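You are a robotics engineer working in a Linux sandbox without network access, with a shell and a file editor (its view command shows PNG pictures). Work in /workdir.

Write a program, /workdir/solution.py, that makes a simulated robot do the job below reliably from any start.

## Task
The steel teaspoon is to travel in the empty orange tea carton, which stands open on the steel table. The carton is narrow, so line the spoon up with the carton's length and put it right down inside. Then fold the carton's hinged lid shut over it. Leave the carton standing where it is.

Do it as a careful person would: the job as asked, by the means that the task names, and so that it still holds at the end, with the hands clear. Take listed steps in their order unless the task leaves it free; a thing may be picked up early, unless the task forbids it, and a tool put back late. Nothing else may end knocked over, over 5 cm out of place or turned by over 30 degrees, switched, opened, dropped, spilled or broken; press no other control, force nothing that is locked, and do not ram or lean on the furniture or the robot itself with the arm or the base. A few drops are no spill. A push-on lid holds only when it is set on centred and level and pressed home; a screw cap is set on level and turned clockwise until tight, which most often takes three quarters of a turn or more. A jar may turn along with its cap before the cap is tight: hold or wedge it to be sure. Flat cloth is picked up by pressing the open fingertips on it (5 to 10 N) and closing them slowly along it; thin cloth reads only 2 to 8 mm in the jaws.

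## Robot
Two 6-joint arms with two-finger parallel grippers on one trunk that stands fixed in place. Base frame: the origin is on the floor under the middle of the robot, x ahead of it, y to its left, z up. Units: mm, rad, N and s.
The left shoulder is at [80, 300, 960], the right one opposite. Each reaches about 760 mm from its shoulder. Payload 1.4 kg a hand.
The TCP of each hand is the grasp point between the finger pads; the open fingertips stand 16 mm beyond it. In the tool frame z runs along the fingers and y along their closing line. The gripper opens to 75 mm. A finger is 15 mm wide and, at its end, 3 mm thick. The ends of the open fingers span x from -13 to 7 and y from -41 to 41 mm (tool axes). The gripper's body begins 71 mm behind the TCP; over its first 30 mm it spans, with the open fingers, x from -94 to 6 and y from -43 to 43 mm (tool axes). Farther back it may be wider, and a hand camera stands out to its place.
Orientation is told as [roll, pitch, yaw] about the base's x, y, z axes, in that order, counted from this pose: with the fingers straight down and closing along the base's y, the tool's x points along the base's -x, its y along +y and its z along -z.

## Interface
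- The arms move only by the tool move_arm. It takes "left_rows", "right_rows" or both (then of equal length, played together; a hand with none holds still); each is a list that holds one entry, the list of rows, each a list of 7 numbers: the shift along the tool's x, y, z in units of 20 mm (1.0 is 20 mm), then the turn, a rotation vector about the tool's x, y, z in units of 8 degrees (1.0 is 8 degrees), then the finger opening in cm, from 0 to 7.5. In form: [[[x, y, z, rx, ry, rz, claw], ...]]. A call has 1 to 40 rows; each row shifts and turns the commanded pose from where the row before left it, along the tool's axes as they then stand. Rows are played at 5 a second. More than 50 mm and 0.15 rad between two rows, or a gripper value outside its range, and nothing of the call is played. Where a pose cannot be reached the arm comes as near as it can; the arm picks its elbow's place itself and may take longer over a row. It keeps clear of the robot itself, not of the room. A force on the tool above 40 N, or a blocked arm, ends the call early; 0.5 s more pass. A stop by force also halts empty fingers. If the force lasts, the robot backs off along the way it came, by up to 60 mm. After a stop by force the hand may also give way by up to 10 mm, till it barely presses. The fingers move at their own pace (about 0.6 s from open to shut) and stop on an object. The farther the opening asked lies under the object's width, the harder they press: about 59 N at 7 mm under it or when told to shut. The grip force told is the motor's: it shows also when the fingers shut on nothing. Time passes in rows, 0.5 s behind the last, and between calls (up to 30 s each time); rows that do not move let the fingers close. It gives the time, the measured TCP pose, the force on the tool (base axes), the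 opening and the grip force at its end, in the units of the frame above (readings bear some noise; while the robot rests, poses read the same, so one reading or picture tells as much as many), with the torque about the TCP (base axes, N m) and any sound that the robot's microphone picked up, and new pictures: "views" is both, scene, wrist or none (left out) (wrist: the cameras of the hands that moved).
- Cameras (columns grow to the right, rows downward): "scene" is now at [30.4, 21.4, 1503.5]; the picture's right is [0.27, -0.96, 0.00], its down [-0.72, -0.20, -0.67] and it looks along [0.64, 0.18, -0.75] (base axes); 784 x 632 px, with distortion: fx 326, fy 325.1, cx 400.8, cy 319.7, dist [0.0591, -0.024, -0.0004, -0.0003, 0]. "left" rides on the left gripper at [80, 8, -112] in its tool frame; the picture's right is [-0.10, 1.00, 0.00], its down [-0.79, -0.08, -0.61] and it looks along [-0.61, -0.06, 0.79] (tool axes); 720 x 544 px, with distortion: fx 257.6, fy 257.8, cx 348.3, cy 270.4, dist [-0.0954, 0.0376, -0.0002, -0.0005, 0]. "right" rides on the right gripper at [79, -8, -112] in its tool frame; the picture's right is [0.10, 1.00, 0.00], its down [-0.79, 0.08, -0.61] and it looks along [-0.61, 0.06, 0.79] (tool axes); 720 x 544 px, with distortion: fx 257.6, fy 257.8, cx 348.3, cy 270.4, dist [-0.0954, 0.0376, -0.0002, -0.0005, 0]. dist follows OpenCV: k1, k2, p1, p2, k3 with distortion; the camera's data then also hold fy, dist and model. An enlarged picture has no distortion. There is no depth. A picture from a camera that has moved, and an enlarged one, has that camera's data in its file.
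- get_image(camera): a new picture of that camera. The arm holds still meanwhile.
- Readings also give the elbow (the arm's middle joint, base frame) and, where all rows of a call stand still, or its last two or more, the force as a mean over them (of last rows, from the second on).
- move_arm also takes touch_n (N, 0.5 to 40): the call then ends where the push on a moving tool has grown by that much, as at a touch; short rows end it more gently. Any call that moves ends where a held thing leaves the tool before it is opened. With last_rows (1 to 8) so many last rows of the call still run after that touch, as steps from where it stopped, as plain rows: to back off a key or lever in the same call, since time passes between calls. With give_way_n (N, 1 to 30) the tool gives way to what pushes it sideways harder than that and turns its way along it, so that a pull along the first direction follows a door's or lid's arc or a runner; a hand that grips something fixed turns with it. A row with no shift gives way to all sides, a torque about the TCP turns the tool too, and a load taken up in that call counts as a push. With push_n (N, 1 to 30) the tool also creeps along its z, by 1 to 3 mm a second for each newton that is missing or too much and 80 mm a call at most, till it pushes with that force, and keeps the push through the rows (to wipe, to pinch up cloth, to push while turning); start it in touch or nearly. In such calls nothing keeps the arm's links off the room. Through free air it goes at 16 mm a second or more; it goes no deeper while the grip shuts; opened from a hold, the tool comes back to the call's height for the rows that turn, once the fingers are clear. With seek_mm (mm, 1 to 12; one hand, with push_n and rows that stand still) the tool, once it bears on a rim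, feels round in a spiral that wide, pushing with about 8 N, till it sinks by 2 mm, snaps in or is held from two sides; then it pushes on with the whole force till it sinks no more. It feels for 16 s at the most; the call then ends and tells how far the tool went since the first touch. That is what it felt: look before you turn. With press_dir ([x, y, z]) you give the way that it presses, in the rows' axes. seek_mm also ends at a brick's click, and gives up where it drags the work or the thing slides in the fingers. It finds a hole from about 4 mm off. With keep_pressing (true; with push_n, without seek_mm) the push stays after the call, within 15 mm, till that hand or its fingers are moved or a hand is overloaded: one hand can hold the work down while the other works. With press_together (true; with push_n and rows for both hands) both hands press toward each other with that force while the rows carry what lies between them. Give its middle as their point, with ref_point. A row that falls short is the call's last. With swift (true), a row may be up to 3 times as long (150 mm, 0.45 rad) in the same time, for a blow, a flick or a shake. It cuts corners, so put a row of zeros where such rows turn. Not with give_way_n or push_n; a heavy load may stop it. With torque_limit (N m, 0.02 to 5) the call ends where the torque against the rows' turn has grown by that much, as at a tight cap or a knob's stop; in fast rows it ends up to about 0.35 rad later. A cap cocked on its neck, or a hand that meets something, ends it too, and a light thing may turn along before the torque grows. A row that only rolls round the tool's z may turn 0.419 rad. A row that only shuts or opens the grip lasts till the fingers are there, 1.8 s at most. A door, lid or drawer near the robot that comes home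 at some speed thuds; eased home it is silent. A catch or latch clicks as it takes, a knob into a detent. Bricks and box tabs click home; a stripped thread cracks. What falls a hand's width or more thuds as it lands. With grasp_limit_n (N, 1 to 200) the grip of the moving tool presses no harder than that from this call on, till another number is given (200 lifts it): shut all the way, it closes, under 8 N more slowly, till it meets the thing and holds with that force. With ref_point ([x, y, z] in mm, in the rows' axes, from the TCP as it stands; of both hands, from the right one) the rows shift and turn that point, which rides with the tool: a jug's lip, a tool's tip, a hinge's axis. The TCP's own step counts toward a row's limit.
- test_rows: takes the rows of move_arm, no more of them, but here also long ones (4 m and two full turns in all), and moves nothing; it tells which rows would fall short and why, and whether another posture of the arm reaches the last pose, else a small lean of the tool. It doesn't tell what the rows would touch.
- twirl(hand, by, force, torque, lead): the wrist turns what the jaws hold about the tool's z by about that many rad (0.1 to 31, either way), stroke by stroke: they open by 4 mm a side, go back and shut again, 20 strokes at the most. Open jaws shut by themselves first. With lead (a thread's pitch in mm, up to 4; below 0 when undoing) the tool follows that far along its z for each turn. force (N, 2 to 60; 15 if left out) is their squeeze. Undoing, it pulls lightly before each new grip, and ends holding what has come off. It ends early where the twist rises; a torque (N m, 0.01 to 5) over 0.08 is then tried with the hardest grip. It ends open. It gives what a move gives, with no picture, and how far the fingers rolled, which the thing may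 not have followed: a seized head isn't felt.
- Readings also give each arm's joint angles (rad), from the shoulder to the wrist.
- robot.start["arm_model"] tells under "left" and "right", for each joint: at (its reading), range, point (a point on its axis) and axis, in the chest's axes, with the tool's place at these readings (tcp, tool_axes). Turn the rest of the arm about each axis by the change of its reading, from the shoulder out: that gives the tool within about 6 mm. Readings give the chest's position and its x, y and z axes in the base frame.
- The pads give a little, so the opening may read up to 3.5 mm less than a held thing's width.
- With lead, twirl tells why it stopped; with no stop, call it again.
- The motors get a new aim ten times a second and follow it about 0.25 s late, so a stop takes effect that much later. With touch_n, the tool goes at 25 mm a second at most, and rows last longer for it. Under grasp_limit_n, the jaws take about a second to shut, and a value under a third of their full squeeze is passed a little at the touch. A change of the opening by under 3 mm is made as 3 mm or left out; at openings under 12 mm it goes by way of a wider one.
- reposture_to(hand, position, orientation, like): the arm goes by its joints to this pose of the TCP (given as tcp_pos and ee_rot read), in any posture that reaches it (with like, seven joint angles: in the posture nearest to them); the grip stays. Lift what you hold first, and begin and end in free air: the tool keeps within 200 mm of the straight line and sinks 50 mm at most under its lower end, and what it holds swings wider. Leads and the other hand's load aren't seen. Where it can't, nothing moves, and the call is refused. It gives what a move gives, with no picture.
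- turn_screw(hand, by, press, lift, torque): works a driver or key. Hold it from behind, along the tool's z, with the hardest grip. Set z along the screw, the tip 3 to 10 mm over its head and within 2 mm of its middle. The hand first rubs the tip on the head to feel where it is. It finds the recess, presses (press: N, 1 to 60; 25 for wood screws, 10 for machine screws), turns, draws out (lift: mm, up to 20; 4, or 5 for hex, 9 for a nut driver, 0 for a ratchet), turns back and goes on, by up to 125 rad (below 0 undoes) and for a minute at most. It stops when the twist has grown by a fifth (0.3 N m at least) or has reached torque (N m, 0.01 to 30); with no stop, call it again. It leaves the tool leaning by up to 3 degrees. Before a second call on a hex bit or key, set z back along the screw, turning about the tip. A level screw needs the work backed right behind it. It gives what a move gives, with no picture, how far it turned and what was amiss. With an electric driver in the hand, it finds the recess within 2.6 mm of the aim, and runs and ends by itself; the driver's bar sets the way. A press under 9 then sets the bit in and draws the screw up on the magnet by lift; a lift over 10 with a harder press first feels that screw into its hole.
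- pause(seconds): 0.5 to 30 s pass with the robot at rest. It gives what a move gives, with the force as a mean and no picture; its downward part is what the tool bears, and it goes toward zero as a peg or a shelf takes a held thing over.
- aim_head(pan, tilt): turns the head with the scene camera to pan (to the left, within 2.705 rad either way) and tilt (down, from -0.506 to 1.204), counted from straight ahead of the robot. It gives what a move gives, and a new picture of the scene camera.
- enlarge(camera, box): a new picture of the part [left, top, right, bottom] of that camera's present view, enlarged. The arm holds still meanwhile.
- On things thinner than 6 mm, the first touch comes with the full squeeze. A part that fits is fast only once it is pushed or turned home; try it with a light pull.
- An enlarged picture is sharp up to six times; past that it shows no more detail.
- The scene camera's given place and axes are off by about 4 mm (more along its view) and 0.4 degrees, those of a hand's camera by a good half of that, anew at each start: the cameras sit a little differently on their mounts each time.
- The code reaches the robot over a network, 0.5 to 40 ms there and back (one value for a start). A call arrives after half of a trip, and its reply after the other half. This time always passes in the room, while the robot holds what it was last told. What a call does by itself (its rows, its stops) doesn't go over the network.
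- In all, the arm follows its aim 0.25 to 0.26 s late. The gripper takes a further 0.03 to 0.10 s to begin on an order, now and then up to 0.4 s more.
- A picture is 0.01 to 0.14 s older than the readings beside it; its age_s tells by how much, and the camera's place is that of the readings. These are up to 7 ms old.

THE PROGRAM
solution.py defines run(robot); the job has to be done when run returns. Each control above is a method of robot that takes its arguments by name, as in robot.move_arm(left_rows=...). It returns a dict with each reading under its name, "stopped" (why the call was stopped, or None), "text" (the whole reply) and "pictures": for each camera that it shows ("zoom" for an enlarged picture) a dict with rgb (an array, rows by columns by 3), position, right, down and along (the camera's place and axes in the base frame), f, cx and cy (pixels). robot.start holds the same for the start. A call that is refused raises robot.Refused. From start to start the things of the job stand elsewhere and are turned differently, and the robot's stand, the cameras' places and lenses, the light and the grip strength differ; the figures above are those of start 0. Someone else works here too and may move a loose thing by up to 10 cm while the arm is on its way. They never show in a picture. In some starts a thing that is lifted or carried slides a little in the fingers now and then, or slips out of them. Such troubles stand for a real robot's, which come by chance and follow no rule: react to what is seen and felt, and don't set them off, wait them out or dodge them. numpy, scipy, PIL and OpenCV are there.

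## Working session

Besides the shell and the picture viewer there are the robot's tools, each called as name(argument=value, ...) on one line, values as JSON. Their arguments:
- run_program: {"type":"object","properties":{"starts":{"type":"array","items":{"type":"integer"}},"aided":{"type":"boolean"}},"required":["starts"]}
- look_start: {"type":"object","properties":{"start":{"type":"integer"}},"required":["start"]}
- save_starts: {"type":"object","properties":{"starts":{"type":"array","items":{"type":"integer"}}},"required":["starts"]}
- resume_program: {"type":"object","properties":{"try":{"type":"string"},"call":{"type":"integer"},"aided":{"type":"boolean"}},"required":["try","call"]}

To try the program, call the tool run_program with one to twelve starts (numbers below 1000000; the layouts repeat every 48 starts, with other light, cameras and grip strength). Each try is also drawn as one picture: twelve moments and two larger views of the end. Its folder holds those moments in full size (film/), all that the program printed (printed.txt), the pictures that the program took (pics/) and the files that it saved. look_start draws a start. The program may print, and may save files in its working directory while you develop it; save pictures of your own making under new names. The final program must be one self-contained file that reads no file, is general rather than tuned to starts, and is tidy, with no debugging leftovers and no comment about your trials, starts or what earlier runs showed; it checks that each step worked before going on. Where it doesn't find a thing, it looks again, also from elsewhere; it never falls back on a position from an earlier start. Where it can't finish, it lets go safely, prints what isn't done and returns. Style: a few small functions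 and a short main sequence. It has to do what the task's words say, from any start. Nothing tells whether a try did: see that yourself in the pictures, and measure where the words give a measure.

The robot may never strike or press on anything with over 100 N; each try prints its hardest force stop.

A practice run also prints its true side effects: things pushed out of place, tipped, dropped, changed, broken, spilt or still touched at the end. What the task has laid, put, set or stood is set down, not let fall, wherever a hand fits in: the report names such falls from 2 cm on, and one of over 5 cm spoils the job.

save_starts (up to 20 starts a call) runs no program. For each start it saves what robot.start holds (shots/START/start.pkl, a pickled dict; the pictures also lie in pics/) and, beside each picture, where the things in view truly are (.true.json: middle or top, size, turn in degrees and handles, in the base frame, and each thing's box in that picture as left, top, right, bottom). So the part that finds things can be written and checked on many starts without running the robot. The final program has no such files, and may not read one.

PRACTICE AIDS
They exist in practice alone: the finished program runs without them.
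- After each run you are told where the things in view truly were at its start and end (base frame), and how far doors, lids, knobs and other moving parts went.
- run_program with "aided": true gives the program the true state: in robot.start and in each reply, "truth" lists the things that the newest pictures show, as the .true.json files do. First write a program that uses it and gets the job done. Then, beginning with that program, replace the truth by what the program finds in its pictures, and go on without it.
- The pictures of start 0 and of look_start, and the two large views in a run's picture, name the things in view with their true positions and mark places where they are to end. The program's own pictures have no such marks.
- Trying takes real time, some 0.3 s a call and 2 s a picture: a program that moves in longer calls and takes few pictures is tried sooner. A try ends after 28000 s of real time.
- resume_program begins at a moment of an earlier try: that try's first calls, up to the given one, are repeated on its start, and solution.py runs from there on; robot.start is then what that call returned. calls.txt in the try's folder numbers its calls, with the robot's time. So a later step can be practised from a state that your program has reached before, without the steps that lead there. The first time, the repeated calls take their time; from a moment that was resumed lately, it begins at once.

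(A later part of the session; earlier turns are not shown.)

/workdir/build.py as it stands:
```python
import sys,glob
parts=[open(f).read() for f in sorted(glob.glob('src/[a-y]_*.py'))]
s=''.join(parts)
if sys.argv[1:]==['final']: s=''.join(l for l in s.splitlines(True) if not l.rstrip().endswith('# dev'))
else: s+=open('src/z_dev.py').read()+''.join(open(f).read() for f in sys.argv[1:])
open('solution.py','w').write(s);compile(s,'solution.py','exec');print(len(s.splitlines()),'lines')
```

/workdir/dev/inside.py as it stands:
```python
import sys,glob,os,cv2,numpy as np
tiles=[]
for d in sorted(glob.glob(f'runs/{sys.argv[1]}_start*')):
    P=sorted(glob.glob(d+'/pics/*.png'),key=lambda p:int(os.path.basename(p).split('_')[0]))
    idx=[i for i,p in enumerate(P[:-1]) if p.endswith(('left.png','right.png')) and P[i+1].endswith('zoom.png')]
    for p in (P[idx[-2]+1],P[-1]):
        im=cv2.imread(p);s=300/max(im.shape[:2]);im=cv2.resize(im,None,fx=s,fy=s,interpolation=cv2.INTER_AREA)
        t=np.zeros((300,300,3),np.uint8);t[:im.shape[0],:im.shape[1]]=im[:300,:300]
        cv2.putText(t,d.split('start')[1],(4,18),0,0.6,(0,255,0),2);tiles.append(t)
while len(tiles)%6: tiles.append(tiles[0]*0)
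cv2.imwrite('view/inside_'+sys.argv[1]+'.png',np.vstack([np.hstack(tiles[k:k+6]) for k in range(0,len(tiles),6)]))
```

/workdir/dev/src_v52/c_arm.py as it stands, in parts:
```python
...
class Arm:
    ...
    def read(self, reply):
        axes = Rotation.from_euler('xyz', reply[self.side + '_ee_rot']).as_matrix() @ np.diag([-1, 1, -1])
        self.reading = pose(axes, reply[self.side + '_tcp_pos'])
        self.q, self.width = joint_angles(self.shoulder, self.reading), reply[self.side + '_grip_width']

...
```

View /workdir/view/inside_052.png

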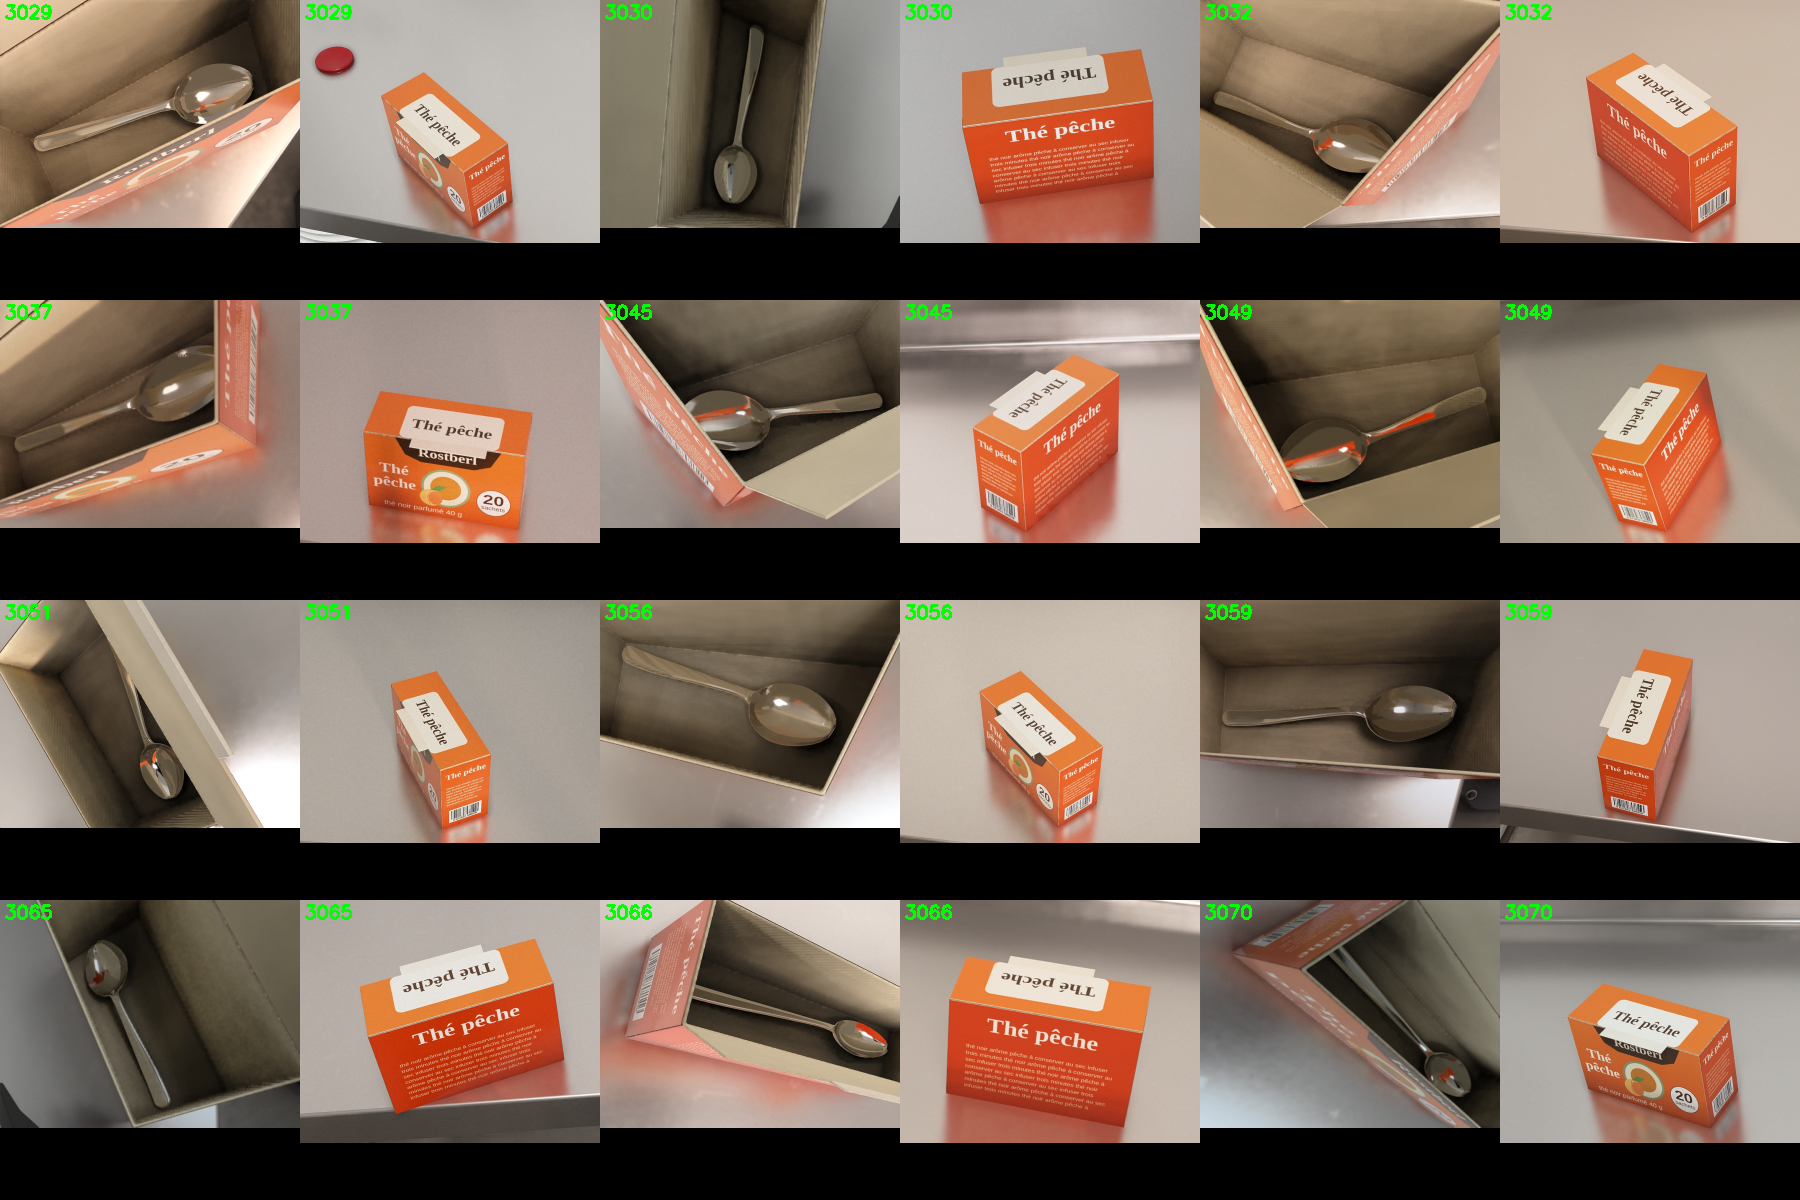

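```bash
cd /workdir; python build.py
```

```text
1443 lines
```

run_program(starts=[3065,2057], aided=true)

```text
start 3065: the program ran to its end; ended at 296 s after 198 calls; force stops 0; side effects: none; picture: runs/053_start3065/film.png
truly, at the start (base frame, mm): teaspoon middle [600.0, -75.0, 911.0], turned 60.0 degrees; tea box middle [547.0, 143.0, 954.0], turned 108.0 degrees; tea box lid middle [511.0, 132.0, 1036.0], turned to 105.0 degrees (shut 0.0, open 105.0); red jar lid middle [623.0, 400.0, 907.0], turned -90.0 degrees; can opener head middle [445.0, 643.0, 917.0], slid to -0.0 (shut 0.0, open 100.0)
truly, at the end (base frame, mm): teaspoon middle [552.0, 146.0, 915.0], turned -79.0 degrees; tea box middle [546.0, 142.0, 954.0], turned 106.0 degrees; tea box lid middle [549.0, 143.0, 1005.0], turned to -0.0 degrees (shut 0.0, open 105.0); can opener crank middle [353.0, 643.0, 1017.0], turned to 0.0 degrees (shut 0.0, open 360.0); red jar lid middle [623.0, 400.0, 907.0], turned -90.0 degrees
truly, parts that move: tea box lid turns from 0 (shut) to 105 (open) degrees: 105 at the start, -0 to 105 on the way, -0 at the end; can opener head slides from 0 (shut) to 100 (open) mm: -0 at the start, -0 to -0 on the way, -0 at the end; can opener crank turns from 0 (shut) to 360 (open) degrees: 0 at the start, 0 to 0 on the way, 0 at the end; silver drive wheel turns from 0 (shut) to 360 (open) degrees: 0 at the start, 0 to 0 on the way, 0 at the end
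Setback: the spoon was not caught.
STAGE 139 r f180 s1 p-40 l0 k0 | ! the spoon was not caught | STAGE 157 r f180 s1 p-48 l0 k0 | PICK 87 r f0 s-32 p0 l7 k0 | DIP 76/8 | DIP 104/12 | in [2.0, -7.0, 11.0] 13 | FOLD r 0 | T0:-0.28 | T0:-0.31 | T0:-0.32 | DONE lid 0.0 | cpu 59 calls 198

start 2057: the program ran to its end; ended at 229 s after 144 calls; force stops 0; side effects: none; picture: runs/053_start2057/film.png
truly, at the start (base frame, mm): teaspoon middle [600.0, -75.0, 911.0], turned 60.0 degrees; tea box middle [547.0, 143.0, 954.0], turned 108.0 degrees; tea box lid middle [511.0, 132.0, 1036.0], turned to 105.0 degrees (shut 0.0, open 105.0); red jar lid middle [623.0, 400.0, 907.0], turned -90.0 degrees; can opener head middle [445.0, 643.0, 917.0], slid to -0.0 (shut 0.0, open 100.0); can opener crank middle [353.0, 643.0, 1017.0], turned to 0.0 degrees (shut 0.0, open 360.0)
truly, at the end (base frame, mm): tea box middle [548.0, 153.0, 954.0], turned 108.0 degrees; tea box lid middle [551.0, 154.0, 1005.0], turned to -0.0 degrees (shut 0.0, open 105.0); can opener crank middle [353.0, 643.0, 1017.0], turned to 0.0 degrees (shut 0.0, open 360.0); red jar lid middle [623.0, 400.0, 907.0], turned -90.0 degrees; can opener head middle [445.0, 643.0, 917.0], slid to -0.0 (shut 0.0, open 100.0)
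truly, parts that move: tea box lid turns from 0 (shut) to 105 (open) degrees: 105 at the start, -0 to 105 on the way, -0 at the end; can opener head slides from 0 (shut) to 100 (open) mm: -0 at the start, -0 to -0 on the way, -0 at the end; can opener crank turns from 0 (shut) to 360 (open) degrees: 0 at the start, 0 to 0 on the way, 0 at the end; silver drive wheel turns from 0 (shut) to 360 (open) degrees: 0 at the start, 0 to 0 on the way, 0 at the end
Setback: the spoon slipped.
STAGE 140 r f180 s1 p-40 l0 k0 | PICK 141 r f0 s-41 p-8 l0 k0 | DIP 91/10 | ! the spoon slipped | FOLD l 0 | T0:-0.39 | T0:-0.44 | T0:-0.41 | DONE lid 0.0 | cpu 44 calls 144
```

```bash
cd /workdir; cp dev/solution_v52.py solution.py; d=runs/052_start3065; ls $d/pics/*.png | xargs -n1 basename | sed 's/.png//' | tr '\n' ' '; echo; grep -n "slipped\|left the\|STOP" -B6 -A2 runs/053_start2057/log.txt | cut -c1-220 | head -40; python - <<'EOF'
import glob,os,cv2,numpy as np
d='runs/052_start3065'
P=sorted(glob.glob(d+'/pics/*.png'),key=lambda p:int(os.path.basename(p).split('_')[0]))
S=[p for i,p in enumerate(P[:-1]) if p.endswith('scene.png') and P[i+1].endswith('zoom.png') and not P[i-2].endswith('scene.png')][1:]
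t=[]
for p in S:
    im=cv2.resize(cv2.imread(p)[200:400,250:570],None,fx=1.2,fy=1.2);cv2.putText(im,os.path.basename(p)[:3],(4,18),0,.6,(0,255,0),2);t.append(im)
while len(t)%4:t.append(t[0]*0)
cv2.imwrite('view/a.png',np.vstack([np.hstack(t[k:k+4]) for k in range(0,len(t),4)]))
EOF
```

```text
000_left 000_right 000_scene 004_scene 005_zoom 009_left 010_zoom 014_left 015_zoom 019_left 020_zoom 025_right 026_zoom 030_right 031_zoom 035_right 036_zoom 038_scene 039_zoom 040_scene 041_zoom 046_right 047_zoom 066_scene 067_zoom 068_scene 069_zoom 074_right 075_zoom 093_scene 094_zoom 095_scene 096_zoom 101_right 102_zoom 119_scene 120_zoom 121_scene 122_zoom 127_right 128_zoom 145_scene 146_zoom 147_scene 148_zoom 153_right 154_zoom 183_scene 184_zoom 185_scene 186_zoom 190_right 191_zoom 208_right 209_zoom 213_scene 214_zoom 215_scene 216_zoom 220_right 221_zoom 236_scene 237_zoom 238_scene 239_zoom 243_right 244_zoom 280_scene 281_zoom 282_scene 283_zoom 287_right 288_zoom 304_scene 305_zoom 306_scene 307_zoom 311_right 312_zoom 340_scene 341_zoom 342_scene 343_zoom 347_right 348_zoom 362_scene 363_zoom 364_scene 365_zoom 369_right 370_zoom 392_scene 393_zoom 394_scene 395_zoom 399_right 400_zoom 414_scene 428_scene 429_zoom 430_scene 431_zoom 435_right 436_zoom 465_scene 466_zoom 467_scene 468_zoom 472_right 473_zoom 488_right 489_zoom 493_scene 494_zoom 495_scene 496_zoom 500_right 501_zoom 520_right 521_zoom 525_right 526_zoom 529_right 530_zoom 532_right 533_zoom 535_scene 539_scene 543_scene 547_scene 559_scene 560_zoom 563_left 564_zoom 569_right 570_zoom 573_scene 579_zoom 582_zoom 585_zoom 598_scene 599_zoom 
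84-[89] DIP 91/10
85-[89] 180 [78.0, -12.0, 23.0, 65.0, 8.0, 0.0] clear [5.0, 6.0, 7.0, 11.0, 16.0, 18.0, 18.0]
86-[90]    mv r 36 [556.0, 91.0, 1138.0] miss [2.1, -3.7, 6.5] 1.3 F [3.0, 1.0, 2.0] w 7.3  
87-[93] hold o17 q0.77 w 7.3 [-1.1, 0.1, -1.4, 7.8, -0.1, 1.4] nominal err [3.9, 0.9, -0.5] yaw -8.6 tilt est 88 true 90 | fit err [4.6, 2.1, 0.6] yaw -7.6 tilt est 89 true 90
88-[96]    mv r 2 [556.0, 91.0, 1138.0] miss [2.1, -3.6, 6.1] 1.2 F [3.0, 1.0, 2.0] w 7.3  
89-[97] new orange 0
90:[98]    mv r 4 [558.0, 94.0, 1119.0] miss [1.1, -1.6, -1.0] 0.4 F [-0.0, -1.0, -1.0] w 0.0 stopped in row 4 (right hand): the held thing left the tool; the commanded pose is now the measured one ['heard: thud']
91:[98] STOP stopped in row 4 (right hand): the held thing left the tool; the commanded pose is now the measured one
92-[99]    mv r 3 [557.0, 94.0, 1133.0] miss [3.2, -0.9, 0.7] 0.3 F [10.0, 4.0, 3.0] w 0.0  
93:[99] ! the spoon slipped
94-[100]    mv r 20 [323.0, -297.0, 1158.0] miss [3.6, 2.7, -2.0] 0.7 F [2.0, 1.0, 2.0] w 0.0  
95-[102] carton o18 q0.98 lid 105.0 [550.6, 152.5, 908.4] [-1.2, -2.3, 4.4, 0.0, 0.0, -0.3]
```

View /workdir/view/a.png

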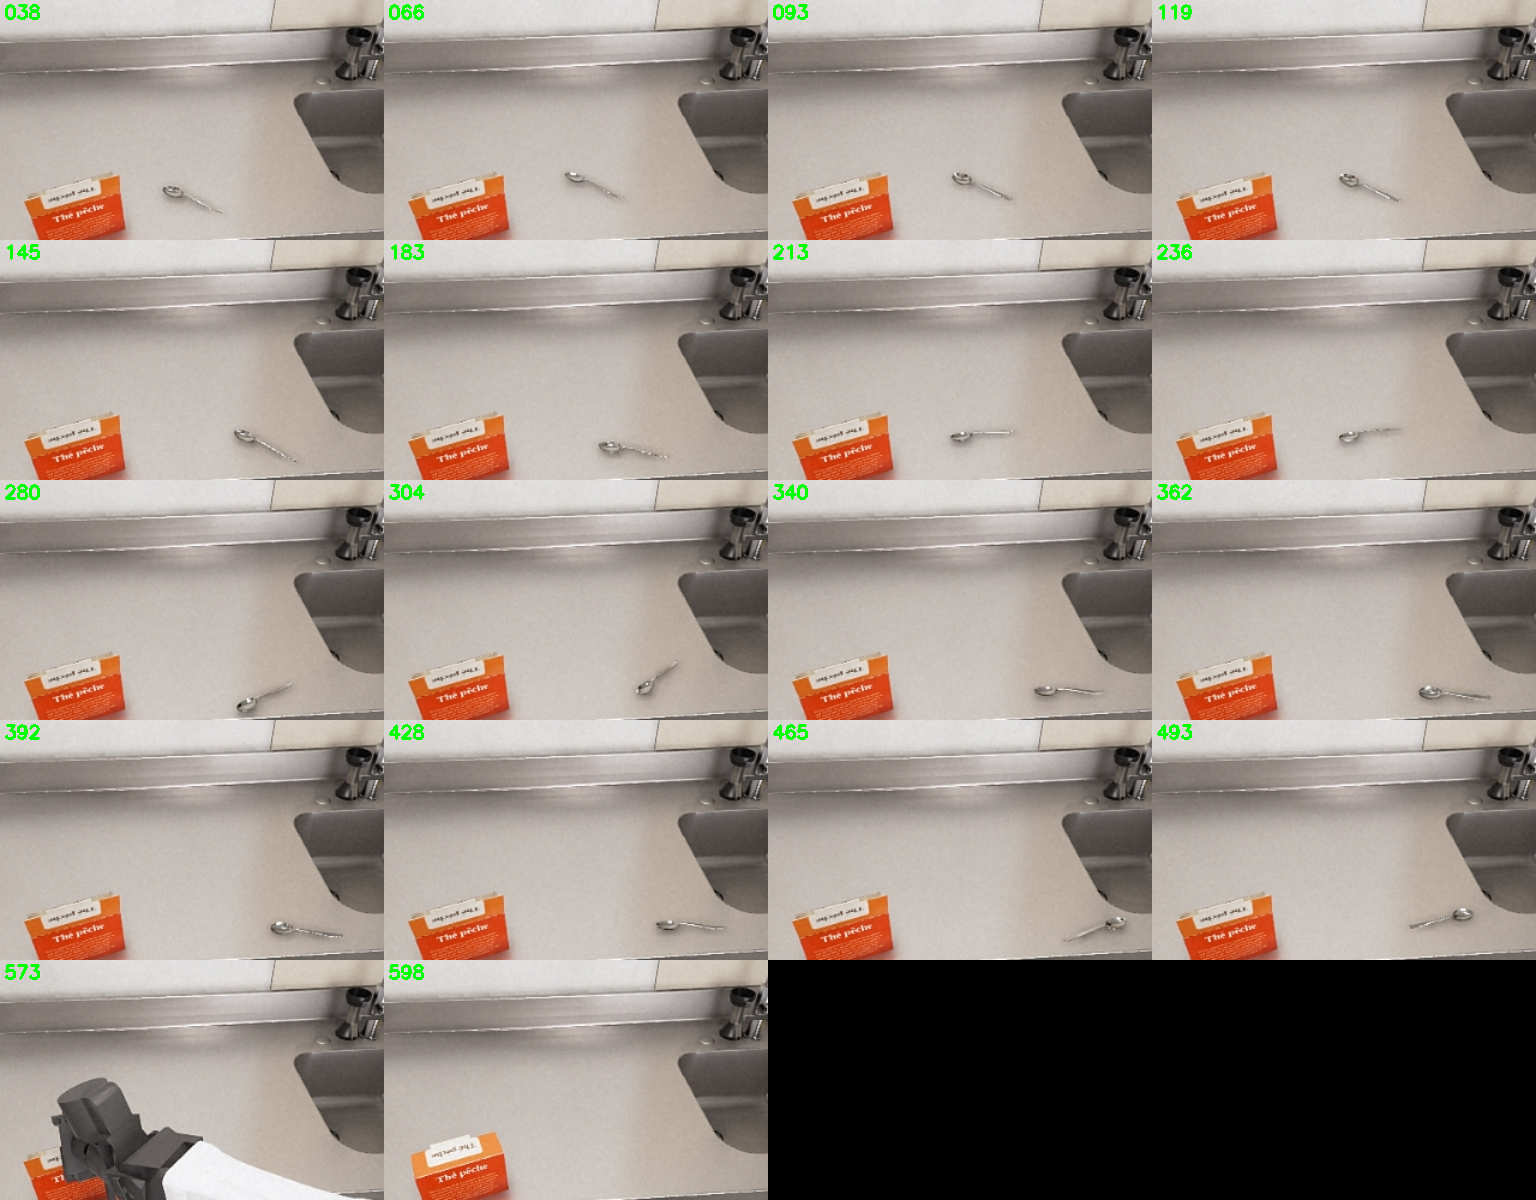

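run_program(starts=[3024,3025,3026,3027,3028,3031,3033,3034,3035,3036,3038,3039])

```text
start 3024: the program ran to its end; ended at 271 s after 173 calls; force stops 0; side effects: none; picture: runs/054_start3024/film.png
truly, at the start (base frame, mm): teaspoon middle [466.0, -77.0, 911.0], turned 22.0 degrees; tea box middle [619.0, 1.0, 954.0], turned 84.0 degrees; tea box lid middle [582.0, 6.0, 1036.0], turned to 105.0 degrees (shut 0.0, open 105.0); can opener head middle [245.0, 443.0, 917.0], slid to -0.0 (shut 0.0, open 100.0); can opener crank middle [153.0, 443.0, 1017.0], turned to 0.0 degrees (shut 0.0, open 360.0); red jar lid middle [548.0, 366.0, 907.0], turned -90.0 degrees
truly, at the end (base frame, mm): tea box middle [619.0, 2.0, 954.0], turned 84.0 degrees; tea box lid middle [622.0, 2.0, 1005.0], turned to -0.0 degrees (shut 0.0, open 105.0); can opener crank middle [153.0, 443.0, 1017.0], turned to 0.0 degrees (shut 0.0, open 360.0); can opener head middle [245.0, 443.0, 917.0], slid to -0.0 (shut 0.0, open 100.0); red jar lid middle [548.0, 366.0, 907.0], turned -90.0 degrees
truly, parts that move: tea box lid turns from 0 (shut) to 105 (open) degrees: 105 at the start, -0 to 105 on the way, -0 at the end; can opener head slides from 0 (shut) to 100 (open) mm: -0 at the start, -0 to -0 on the way, -0 at the end; can opener crank turns from 0 (shut) to 360 (open) degrees: 0 at the start, 0 to 0 on the way, 0 at the end; silver drive wheel turns from 0 (shut) to 360 (open) degrees: 0 at the start, 0 to 0 on the way, 0 at the end; silver roller arm slides from 0 (shut) to 3 (open) mm: -0 at the start, -0 to -0 on the way, -0 at the end; silver roller turns from 0 (shut) to 360 (open) degrees: 0 at the start, 0 to 0 on the way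, 0 at the end
Setback: the spoon is not where it was.

start 3025: the program ran to its end; ended at 345 s after 218 calls; force stops 0; side effects: none; picture: runs/054_start3025/film.png
truly, at the start (base frame, mm): teaspoon middle [442.0, -10.0, 911.0], turned -159.0 degrees; tea box middle [668.0, 157.0, 954.0], turned 45.0 degrees; tea box lid middle [642.0, 184.0, 1036.0], turned to 105.0 degrees (shut 0.0, open 105.0); red jar lid middle [596.0, 450.0, 907.0], turned -90.0 degrees; can opener head middle [245.0, 693.0, 917.0], slid to -0.0 (shut 0.0, open 100.0); can opener crank middle [153.0, 693.0, 1017.0], turned to 0.0 degrees (shut 0.0, open 360.0)
truly, at the end (base frame, mm): tea box middle [670.0, 158.0, 954.0], turned 45.0 degrees; tea box lid middle [672.0, 157.0, 1005.0], turned to -0.0 degrees (shut 0.0, open 105.0); red jar lid middle [596.0, 450.0, 907.0], turned -90.0 degrees
truly, parts that move: tea box lid turns from 0 (shut) to 105 (open) degrees: 105 at the start, -0 to 105 on the way, -0 at the end; can opener head slides from 0 (shut) to 100 (open) mm: -0 at the start, -0 to -0 on the way, -0 at the end; can opener crank turns from 0 (shut) to 360 (open) degrees: 0 at the start, 0 to 0 on the way, 0 at the end
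Setback: the spoon is not where it was.
Setback: the spoon slipped.
Setback: the spoon slipped.

start 3026: the program ran to its end; ended at 214 s after 142 calls; force stops 0; side effects: none; picture: runs/054_start3026/film.png
truly, at the start (base frame, mm): teaspoon middle [508.0, -265.0, 911.0], turned 79.0 degrees; tea box middle [545.0, -66.0, 954.0], turned -167.0 degrees; tea box lid middle [553.0, -102.0, 1036.0], turned to 105.0 degrees (shut 0.0, open 105.0); red jar lid middle [598.0, 217.0, 907.0], turned -90.0 degrees; can opener head middle [295.0, 643.0, 917.0], slid to -0.0 (shut 0.0, open 100.0)
truly, at the end (base frame, mm): tea box middle [479.0, -66.0, 954.0], turned -161.0 degrees; tea box lid middle [478.0, -64.0, 1005.0], turned to -0.0 degrees (shut 0.0, open 105.0); red jar lid middle [598.0, 217.0, 907.0], turned -90.0 degrees; can opener head middle [295.0, 643.0, 917.0], slid to -0.0 (shut 0.0, open 100.0)
truly, parts that move: tea box lid turns from 0 (shut) to 105 (open) degrees: 105 at the start, -0 to 105 on the way, -0 at the end; can opener head slides from 0 (shut) to 100 (open) mm: -0 at the start, -0 to -0 on the way, -0 at the end; can opener crank turns from 0 (shut) to 360 (open) degrees: 0 at the start, 0 to 0 on the way, 0 at the end; silver drive wheel turns from 0 (shut) to 360 (open) degrees: 0 at the start, 0 to 0 on the way, 0 at the end
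Setback: the carton has been moved.

start 3027: the program ran to its end; ended at 255 s after 157 calls; force stops 0; side effects: none; picture: runs/054_start3027/film.png
truly, at the start (base frame, mm): teaspoon middle [672.0, -182.0, 911.0], turned 128.0 degrees; tea box middle [631.0, 95.0, 954.0], turned 42.0 degrees; tea box lid middle [606.0, 123.0, 1036.0], turned to 105.0 degrees (shut 0.0, open 105.0); can opener head middle [295.0, 643.0, 917.0], slid to -0.0 (shut 0.0, open 100.0); red jar lid middle [727.0, 400.0, 907.0], turned -90.0 degrees
truly, at the end (base frame, mm): tea box middle [632.0, 97.0, 954.0], turned 43.0 degrees; tea box lid middle [634.0, 95.0, 1005.0], turned to -0.0 degrees (shut 0.0, open 105.0); can opener head middle [295.0, 643.0, 917.0], slid to -0.0 (shut 0.0, open 100.0)
truly, parts that move: tea box lid turns from 0 (shut) to 105 (open) degrees: 105 at the start, -0 to 105 on the way, -0 at the end; can opener head slides from 0 (shut) to 100 (open) mm: -0 at the start, -0 to -0 on the way, -0 at the end; can opener crank turns from 0 (shut) to 360 (open) degrees: 0 at the start, 0 to 0 on the way, 0 at the end

start 3028: the program ran to its end; ended at 287 s after 184 calls; force stops 0; side effects: none; picture: runs/054_start3028/film.png
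truly, at the start (base frame, mm): teaspoon middle [456.0, 93.0, 911.0], turned 12.0 degrees; tea box middle [625.0, 86.0, 954.0], turned 136.0 degrees; tea box lid middle [599.0, 60.0, 1036.0], turned to 105.0 degrees (shut 0.0, open 105.0); red jar lid middle [548.0, 525.0, 907.0], turned -90.0 degrees; can opener head middle [245.0, 693.0, 917.0], slid to -0.0 (shut 0.0, open 100.0); can opener crank middle [153.0, 693.0, 1017.0], turned to 0.0 degrees (shut 0.0, open 360.0)
truly, at the end (base frame, mm): tea box middle [626.0, 84.0, 954.0], turned 135.0 degrees; tea box lid middle [628.0, 87.0, 1005.0], turned to -0.0 degrees (shut 0.0, open 105.0); red jar lid middle [548.0, 525.0, 907.0], turned -90.0 degrees
truly, parts that move: tea box lid turns from 0 (shut) to 105 (open) degrees: 105 at the start, -0 to 105 on the way, -0 at the end; can opener head slides from 0 (shut) to 100 (open) mm: -0 at the start, -0 to -0 on the way, -0 at the end; can opener crank turns from 0 (shut) to 360 (open) degrees: 0 at the start, 0 to 0 on the way, 0 at the end
Setback: the spoon slipped.

start 3031: the program ran to its end; ended at 253 s after 155 calls; force stops 0; side effects: none; picture: runs/054_start3031/film.png
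truly, at the start (base frame, mm): teaspoon middle [383.0, -135.0, 911.0], turned 59.0 degrees; tea box middle [436.0, 138.0, 954.0], turned -108.0 degrees; tea box lid middle [471.0, 126.0, 1036.0], turned to 105.0 degrees (shut 0.0, open 105.0); red jar lid middle [363.0, 450.0, 907.0], turned -90.0 degrees; can opener head middle [245.0, 693.0, 917.0], slid to -0.0 (shut 0.0, open 100.0)
truly, at the end (base frame, mm): teaspoon middle [448.0, 139.0, 915.0], turned -118.0 degrees; tea box middle [437.0, 141.0, 954.0], turned -108.0 degrees; tea box lid middle [434.0, 141.0, 1005.0], turned to -0.0 degrees (shut 0.0, open 105.0); red jar lid middle [363.0, 450.0, 907.0], turned -90.0 degrees
truly, parts that move: tea box lid turns from 0 (shut) to 105 (open) degrees: 105 at the start, -0 to 105 on the way, -0 at the end; can opener head slides from 0 (shut) to 100 (open) mm: -0 at the start, -0 to -0 on the way, -0 at the end

start 3033: the program ran to its end; ended at 219 s after 134 calls; force stops 0; side effects: none; picture: runs/054_start3033/film.png
truly, at the start (base frame, mm): teaspoon middle [542.0, -137.0, 911.0], turned 84.0 degrees; tea box middle [593.0, 121.0, 954.0], turned -124.0 degrees; tea box lid middle [624.0, 100.0, 1036.0], turned to 105.0 degrees (shut 0.0, open 105.0); can opener head middle [345.0, 543.0, 917.0], slid to -0.0 (shut 0.0, open 100.0); red jar lid middle [648.0, 391.0, 907.0], turned -90.0 degrees
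truly, at the end (base frame, mm): teaspoon middle [600.0, 120.0, 915.0], turned -119.0 degrees; tea box middle [594.0, 122.0, 954.0], turned -124.0 degrees; tea box lid middle [591.0, 123.0, 1005.0], turned to -0.0 degrees (shut 0.0, open 105.0); can opener crank middle [253.0, 543.0, 1017.0], turned to 0.0 degrees (shut 0.0, open 360.0); can opener head middle [345.0, 543.0, 917.0], slid to -0.0 (shut 0.0, open 100.0); red jar lid middle [648.0, 391.0, 907.0], turned -90.0 degrees
truly, parts that move: tea box lid turns from 0 (shut) to 105 (open) degrees: 105 at the start, -0 to 105 on the way, -0 at the end; can opener head slides from 0 (shut) to 100 (open) mm: -0 at the start, -0 to -0 on the way, -0 at the end; can opener crank turns from 0 (shut) to 360 (open) degrees: 0 at the start, 0 to 0 on the way, 0 at the end; silver drive wheel turns from 0 (shut) to 360 (open) degrees: 0 at the start, 0 to 0 on the way, 0 at the end; silver roller arm slides from 0 (shut) to 3 (open) mm: -0 at the start, -0 to -0 on the way, -0 at the end; silver roller turns from 0 (shut) to 360 (open) degrees: 0 at the start, 0 to 0 on the way, 0 at the end

start 3034: the program ran to its end; ended at 234 s after 153 calls; force stops 0; side effects: none; picture: runs/054_start3034/film.png
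truly, at the start (base frame, mm): teaspoon middle [630.0, -180.0, 911.0], turned 34.0 degrees; tea box middle [538.0, 52.0, 954.0], turned 59.0 degrees; tea box lid middle [506.0, 71.0, 1036.0], turned to 105.0 degrees (shut 0.0, open 105.0); can opener head middle [345.0, 543.0, 917.0], slid to -0.0 (shut 0.0, open 100.0); red jar lid middle [563.0, 300.0, 907.0], turned -90.0 degrees
truly, at the end (base frame, mm): teaspoon middle [532.0, 60.0, 915.0], turned -110.0 degrees; tea box middle [539.0, 53.0, 954.0], turned 59.0 degrees; tea box lid middle [541.0, 52.0, 1005.0], turned to -0.0 degrees (shut 0.0, open 105.0); can opener crank middle [253.0, 543.0, 1017.0], turned to 0.0 degrees (shut 0.0, open 360.0); can opener head middle [345.0, 543.0, 917.0], slid to -0.0 (shut 0.0, open 100.0); red jar lid middle [563.0, 300.0, 907.0], turned -90.0 degrees
truly, parts that move: tea box lid turns from 0 (shut) to 105 (open) degrees: 105 at the start, -0 to 105 on the way, -0 at the end; can opener head slides from 0 (shut) to 100 (open) mm: -0 at the start, -0 to -0 on the way, -0 at the end; can opener crank turns from 0 (shut) to 360 (open) degrees: 0 at the start, 0 to 0 on the way, 0 at the end; silver drive wheel turns from 0 (shut) to 360 (open) degrees: 0 at the start, 0 to 0 on the way, 0 at the end

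start 3035: the program ran to its end; ended at 244 s after 156 calls; force stops 0; side effects: none; picture: runs/054_start3035/film.png
truly, at the start (base frame, mm): teaspoon middle [723.0, -144.0, 911.0], turned -13.0 degrees; tea box middle [553.0, 116.0, 954.0], turned 103.0 degrees; tea box lid middle [516.0, 108.0, 1036.0], turned to 105.0 degrees (shut 0.0, open 105.0); can opener head middle [345.0, 443.0, 917.0], slid to -0.0 (shut 0.0, open 100.0); silver drive wheel middle [370.0, 443.0, 953.0], turned to 0.0 degrees (shut 0.0, open 360.0); can opener crank middle [253.0, 443.0, 1017.0], turned to 0.0 degrees (shut 0.0, open 360.0); red jar lid middle [648.0, 317.0, 907.0], turned -90.0 degrees
truly, at the end (base frame, mm): tea box middle [553.0, 118.0, 954.0], turned 103.0 degrees; tea box lid middle [555.0, 119.0, 1005.0], turned to -0.0 degrees (shut 0.0, open 105.0); can opener crank middle [253.0, 443.0, 1017.0], turned to 0.0 degrees (shut 0.0, open 360.0); can opener head middle [345.0, 443.0, 917.0], slid to -0.0 (shut 0.0, open 100.0); red jar lid middle [648.0, 317.0, 907.0], turned -90.0 degrees
truly, parts that move: tea box lid turns from 0 (shut) to 105 (open) degrees: 105 at the start, -0 to 105 on the way, -0 at the end; can opener head slides from 0 (shut) to 100 (open) mm: -0 at the start, -0 to -0 on the way, -0 at the end; silver drive wheel turns from 0 (shut) to 360 (open) degrees: 0 at the start, 0 to 0 on the way, 0 at the end; can opener crank turns from 0 (shut) to 360 (open) degrees: 0 at the start, 0 to 0 on the way, 0 at the end

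start 3036: the program ran to its end; ended at 234 s after 155 calls; force stops 0; side effects: none; picture: runs/054_start3036/film.png
truly, at the start (base frame, mm): teaspoon middle [642.0, -133.0, 911.0], turned 36.0 degrees; tea box middle [494.0, -1.0, 954.0], turned 31.0 degrees; tea box lid middle [475.0, 31.0, 1036.0], turned to 105.0 degrees (shut 0.0, open 105.0); silver drive wheel middle [270.0, 543.0, 953.0], turned to 0.0 degrees (shut 0.0, open 360.0); can opener head middle [245.0, 543.0, 917.0], slid to -0.0 (shut 0.0, open 100.0); red jar lid middle [548.0, 374.0, 907.0], turned -90.0 degrees; can opener crank middle [153.0, 543.0, 1017.0], turned to 0.0 degrees (shut 0.0, open 360.0)
truly, at the end (base frame, mm): tea box middle [496.0, 0.0, 954.0], turned 31.0 degrees; tea box lid middle [498.0, -2.0, 1005.0], turned to -0.0 degrees (shut 0.0, open 105.0); can opener crank middle [153.0, 543.0, 1017.0], turned to 0.0 degrees (shut 0.0, open 360.0); red jar lid middle [548.0, 374.0, 907.0], turned -90.0 degrees; can opener head middle [245.0, 543.0, 917.0], slid to -0.0 (shut 0.0, open 100.0)
truly, parts that move: tea box lid turns from 0 (shut) to 105 (open) degrees: 105 at the start, -0 to 105 on the way, -0 at the end; silver drive wheel turns from 0 (shut) to 360 (open) degrees: 0 at the start, 0 to 0 on the way, 0 at the end; can opener head slides from 0 (shut) to 100 (open) mm: -0 at the start, -0 to -0 on the way, -0 at the end; can opener crank turns from 0 (shut) to 360 (open) degrees: 0 at the start, 0 to 0 on the way, 0 at the end

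start 3038: the program ran to its end; ended at 262 s after 163 calls; force stops 0; side effects: none; picture: runs/054_start3038/film.png
truly, at the start (base frame, mm): teaspoon middle [489.0, -83.0, 911.0], turned -19.0 degrees; tea box middle [639.0, 249.0, 954.0], turned -76.0 degrees; tea box lid middle [675.0, 258.0, 1036.0], turned to 105.0 degrees (shut 0.0, open 105.0); can opener head middle [295.0, 643.0, 917.0], slid to -0.0 (shut 0.0, open 100.0); red jar lid middle [598.0, 516.0, 907.0], turned -90.0 degrees
truly, at the end (base frame, mm): tea box middle [642.0, 248.0, 954.0], turned -75.0 degrees; tea box lid middle [639.0, 247.0, 1005.0], turned to -0.0 degrees (shut 0.0, open 105.0); can opener crank middle [203.0, 643.0, 1017.0], turned to 0.0 degrees (shut 0.0, open 360.0); can opener head middle [295.0, 643.0, 917.0], slid to -0.0 (shut 0.0, open 100.0); red jar lid middle [598.0, 516.0, 907.0], turned -90.0 degrees
truly, parts that move: tea box lid turns from 0 (shut) to 105 (open) degrees: 105 at the start, -0 to 105 on the way, -0 at the end; can opener head slides from 0 (shut) to 100 (open) mm: -0 at the start, -0 to -0 on the way, -0 at the end; can opener crank turns from 0 (shut) to 360 (open) degrees: 0 at the start, 0 to 0 on the way, 0 at the end

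start 3039: the program ran to its end; ended at 239 s after 157 calls; force stops 0; side effects: none; picture: runs/054_start3039/film.png
truly, at the start (base frame, mm): teaspoon middle [575.0, -138.0, 911.0], turned -103.0 degrees; tea box middle [471.0, 168.0, 954.0], turned -169.0 degrees; tea box lid middle [478.0, 131.0, 1036.0], turned to 105.0 degrees (shut 0.0, open 105.0); red jar lid middle [507.0, 350.0, 907.0], turned -90.0 degrees; silver drive wheel middle [270.0, 593.0, 953.0], turned to 0.0 degrees (shut 0.0, open 360.0); can opener head middle [245.0, 593.0, 917.0], slid to -0.0 (shut 0.0, open 100.0)
truly, at the end (base frame, mm): teaspoon middle [479.0, 161.0, 915.0], turned 180.0 degrees; tea box middle [474.0, 168.0, 954.0], turned -169.0 degrees; tea box lid middle [473.0, 171.0, 1005.0], turned to -0.0 degrees (shut 0.0, open 105.0); red jar lid middle [507.0, 350.0, 907.0], turned -90.0 degrees; can opener crank middle [153.0, 593.0, 1017.0], turned to 0.0 degrees (shut 0.0, open 360.0); silver drive wheel middle [270.0, 593.0, 953.0], turned to 0.0 degrees (shut 0.0, open 360.0); can opener head middle [245.0, 593.0, 917.0], slid to -0.0 (shut 0.0, open 100.0)
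truly, parts that move: tea box lid turns from 0 (shut) to 105 (open) degrees: 105 at the start, -0 to 105 on the way, -0 at the end; silver drive wheel turns from 0 (shut) to 360 (open) degrees: 0 at the start, 0 to 0 on the way, 0 at the end; can opener head slides from 0 (shut) to 100 (open) mm: -0 at the start, -0 to -0 on the way, -0 at the end; can opener crank turns from 0 (shut) to 360 (open) degrees: 0 at the start, 0 to 0 on the way, 0 at the end
```

```bash
cd /workdir; cmp solution.py dev/solution_v52.py && echo same; python dev/inside.py 054
```

```text
same
```

View /workdir/view/inside_054.png

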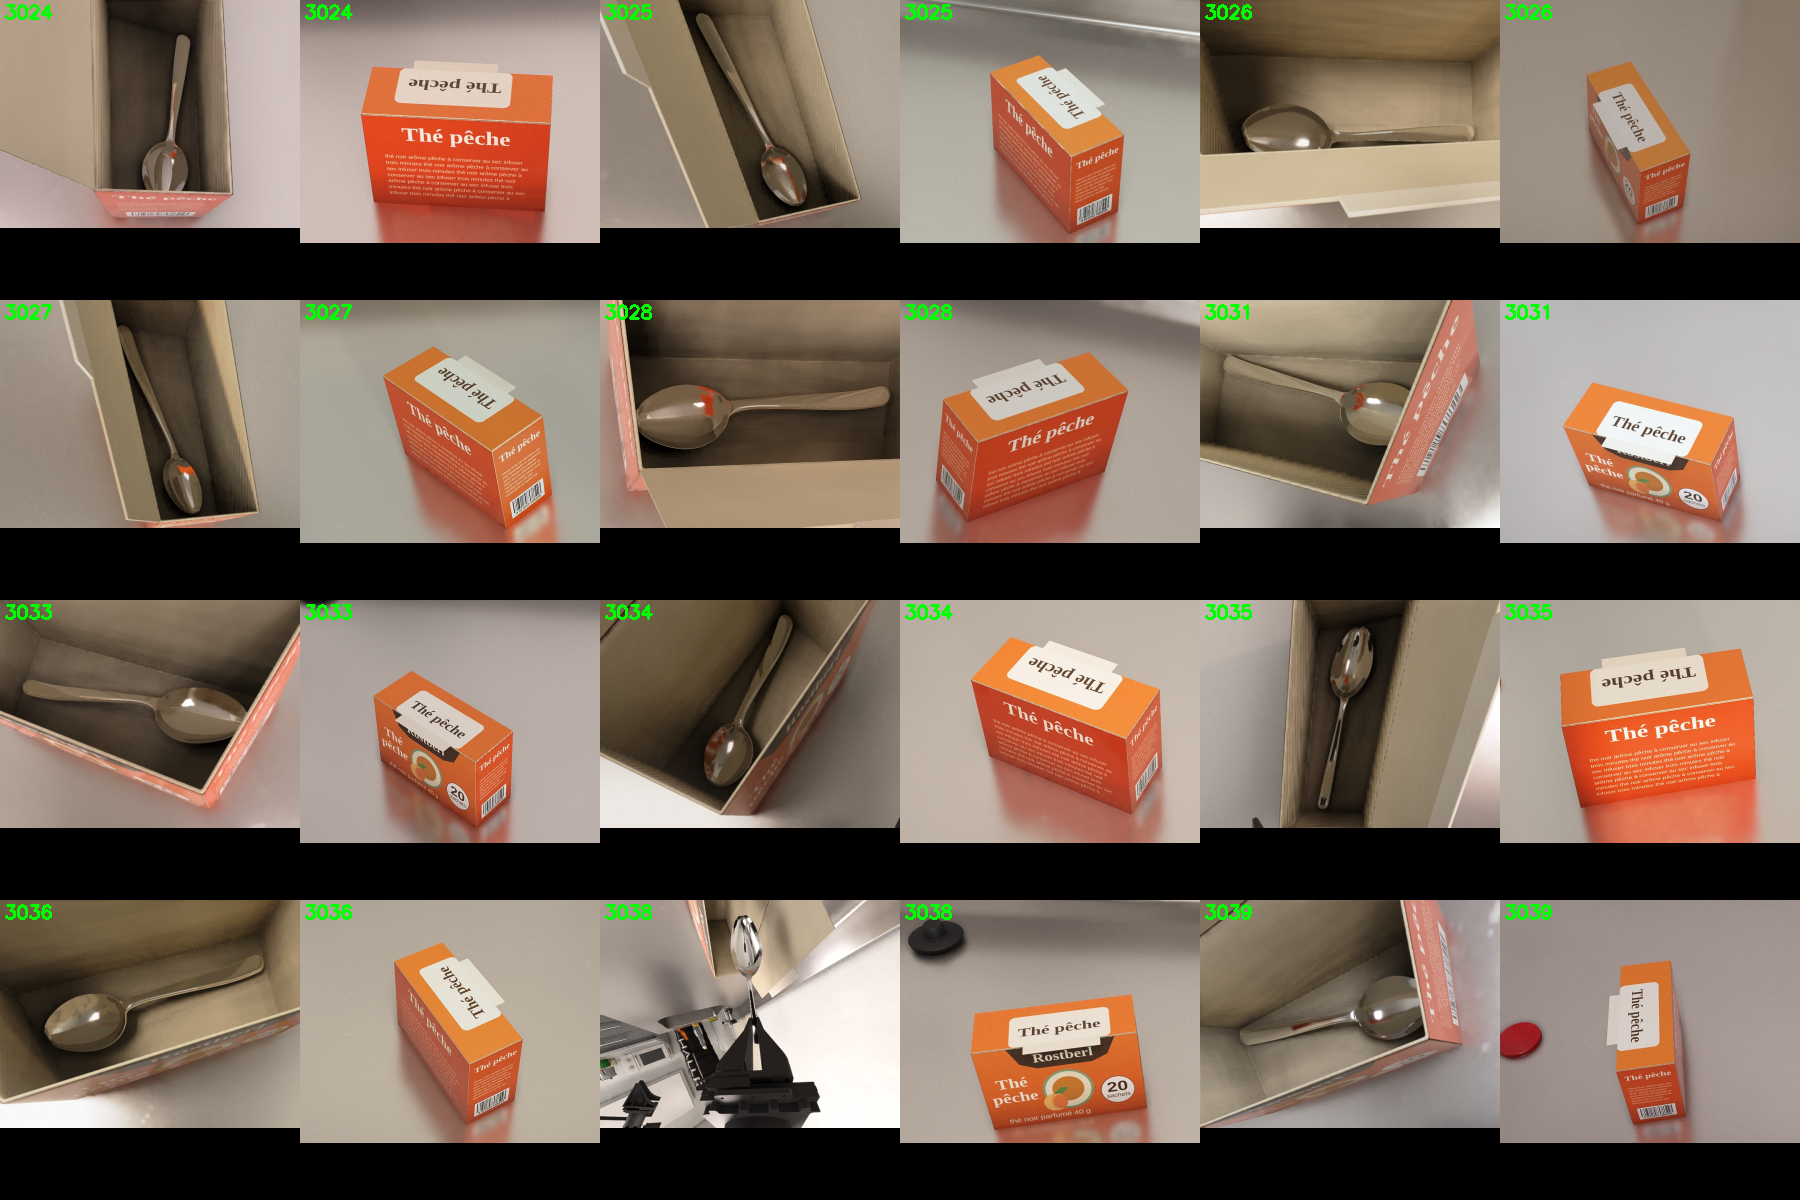

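```bash
cd /workdir; python - <<'EOF'
s=open('dev/inside.py').read()
s=s.replace("""    for p in (P[idx[-2]+1],P[-1]):""","""    runs=[i for i in range(3,len(P)) if all(p.endswith('scene.png') for p in P[i-2:i+1])]
    after=[i for i in idx if runs and i>runs[-1]]
    for p in (P[(after[0] if after else idx[-2])+1],P[-1]):""")
open('dev/inside.py','w').write(s)
EOF
python dev/inside.py 054; python -c "
import cv2;cv2.imwrite('view/a.png',cv2.imread('view/inside_054.png')[900:1200,600:1200])"
```

```text
(no output)
```

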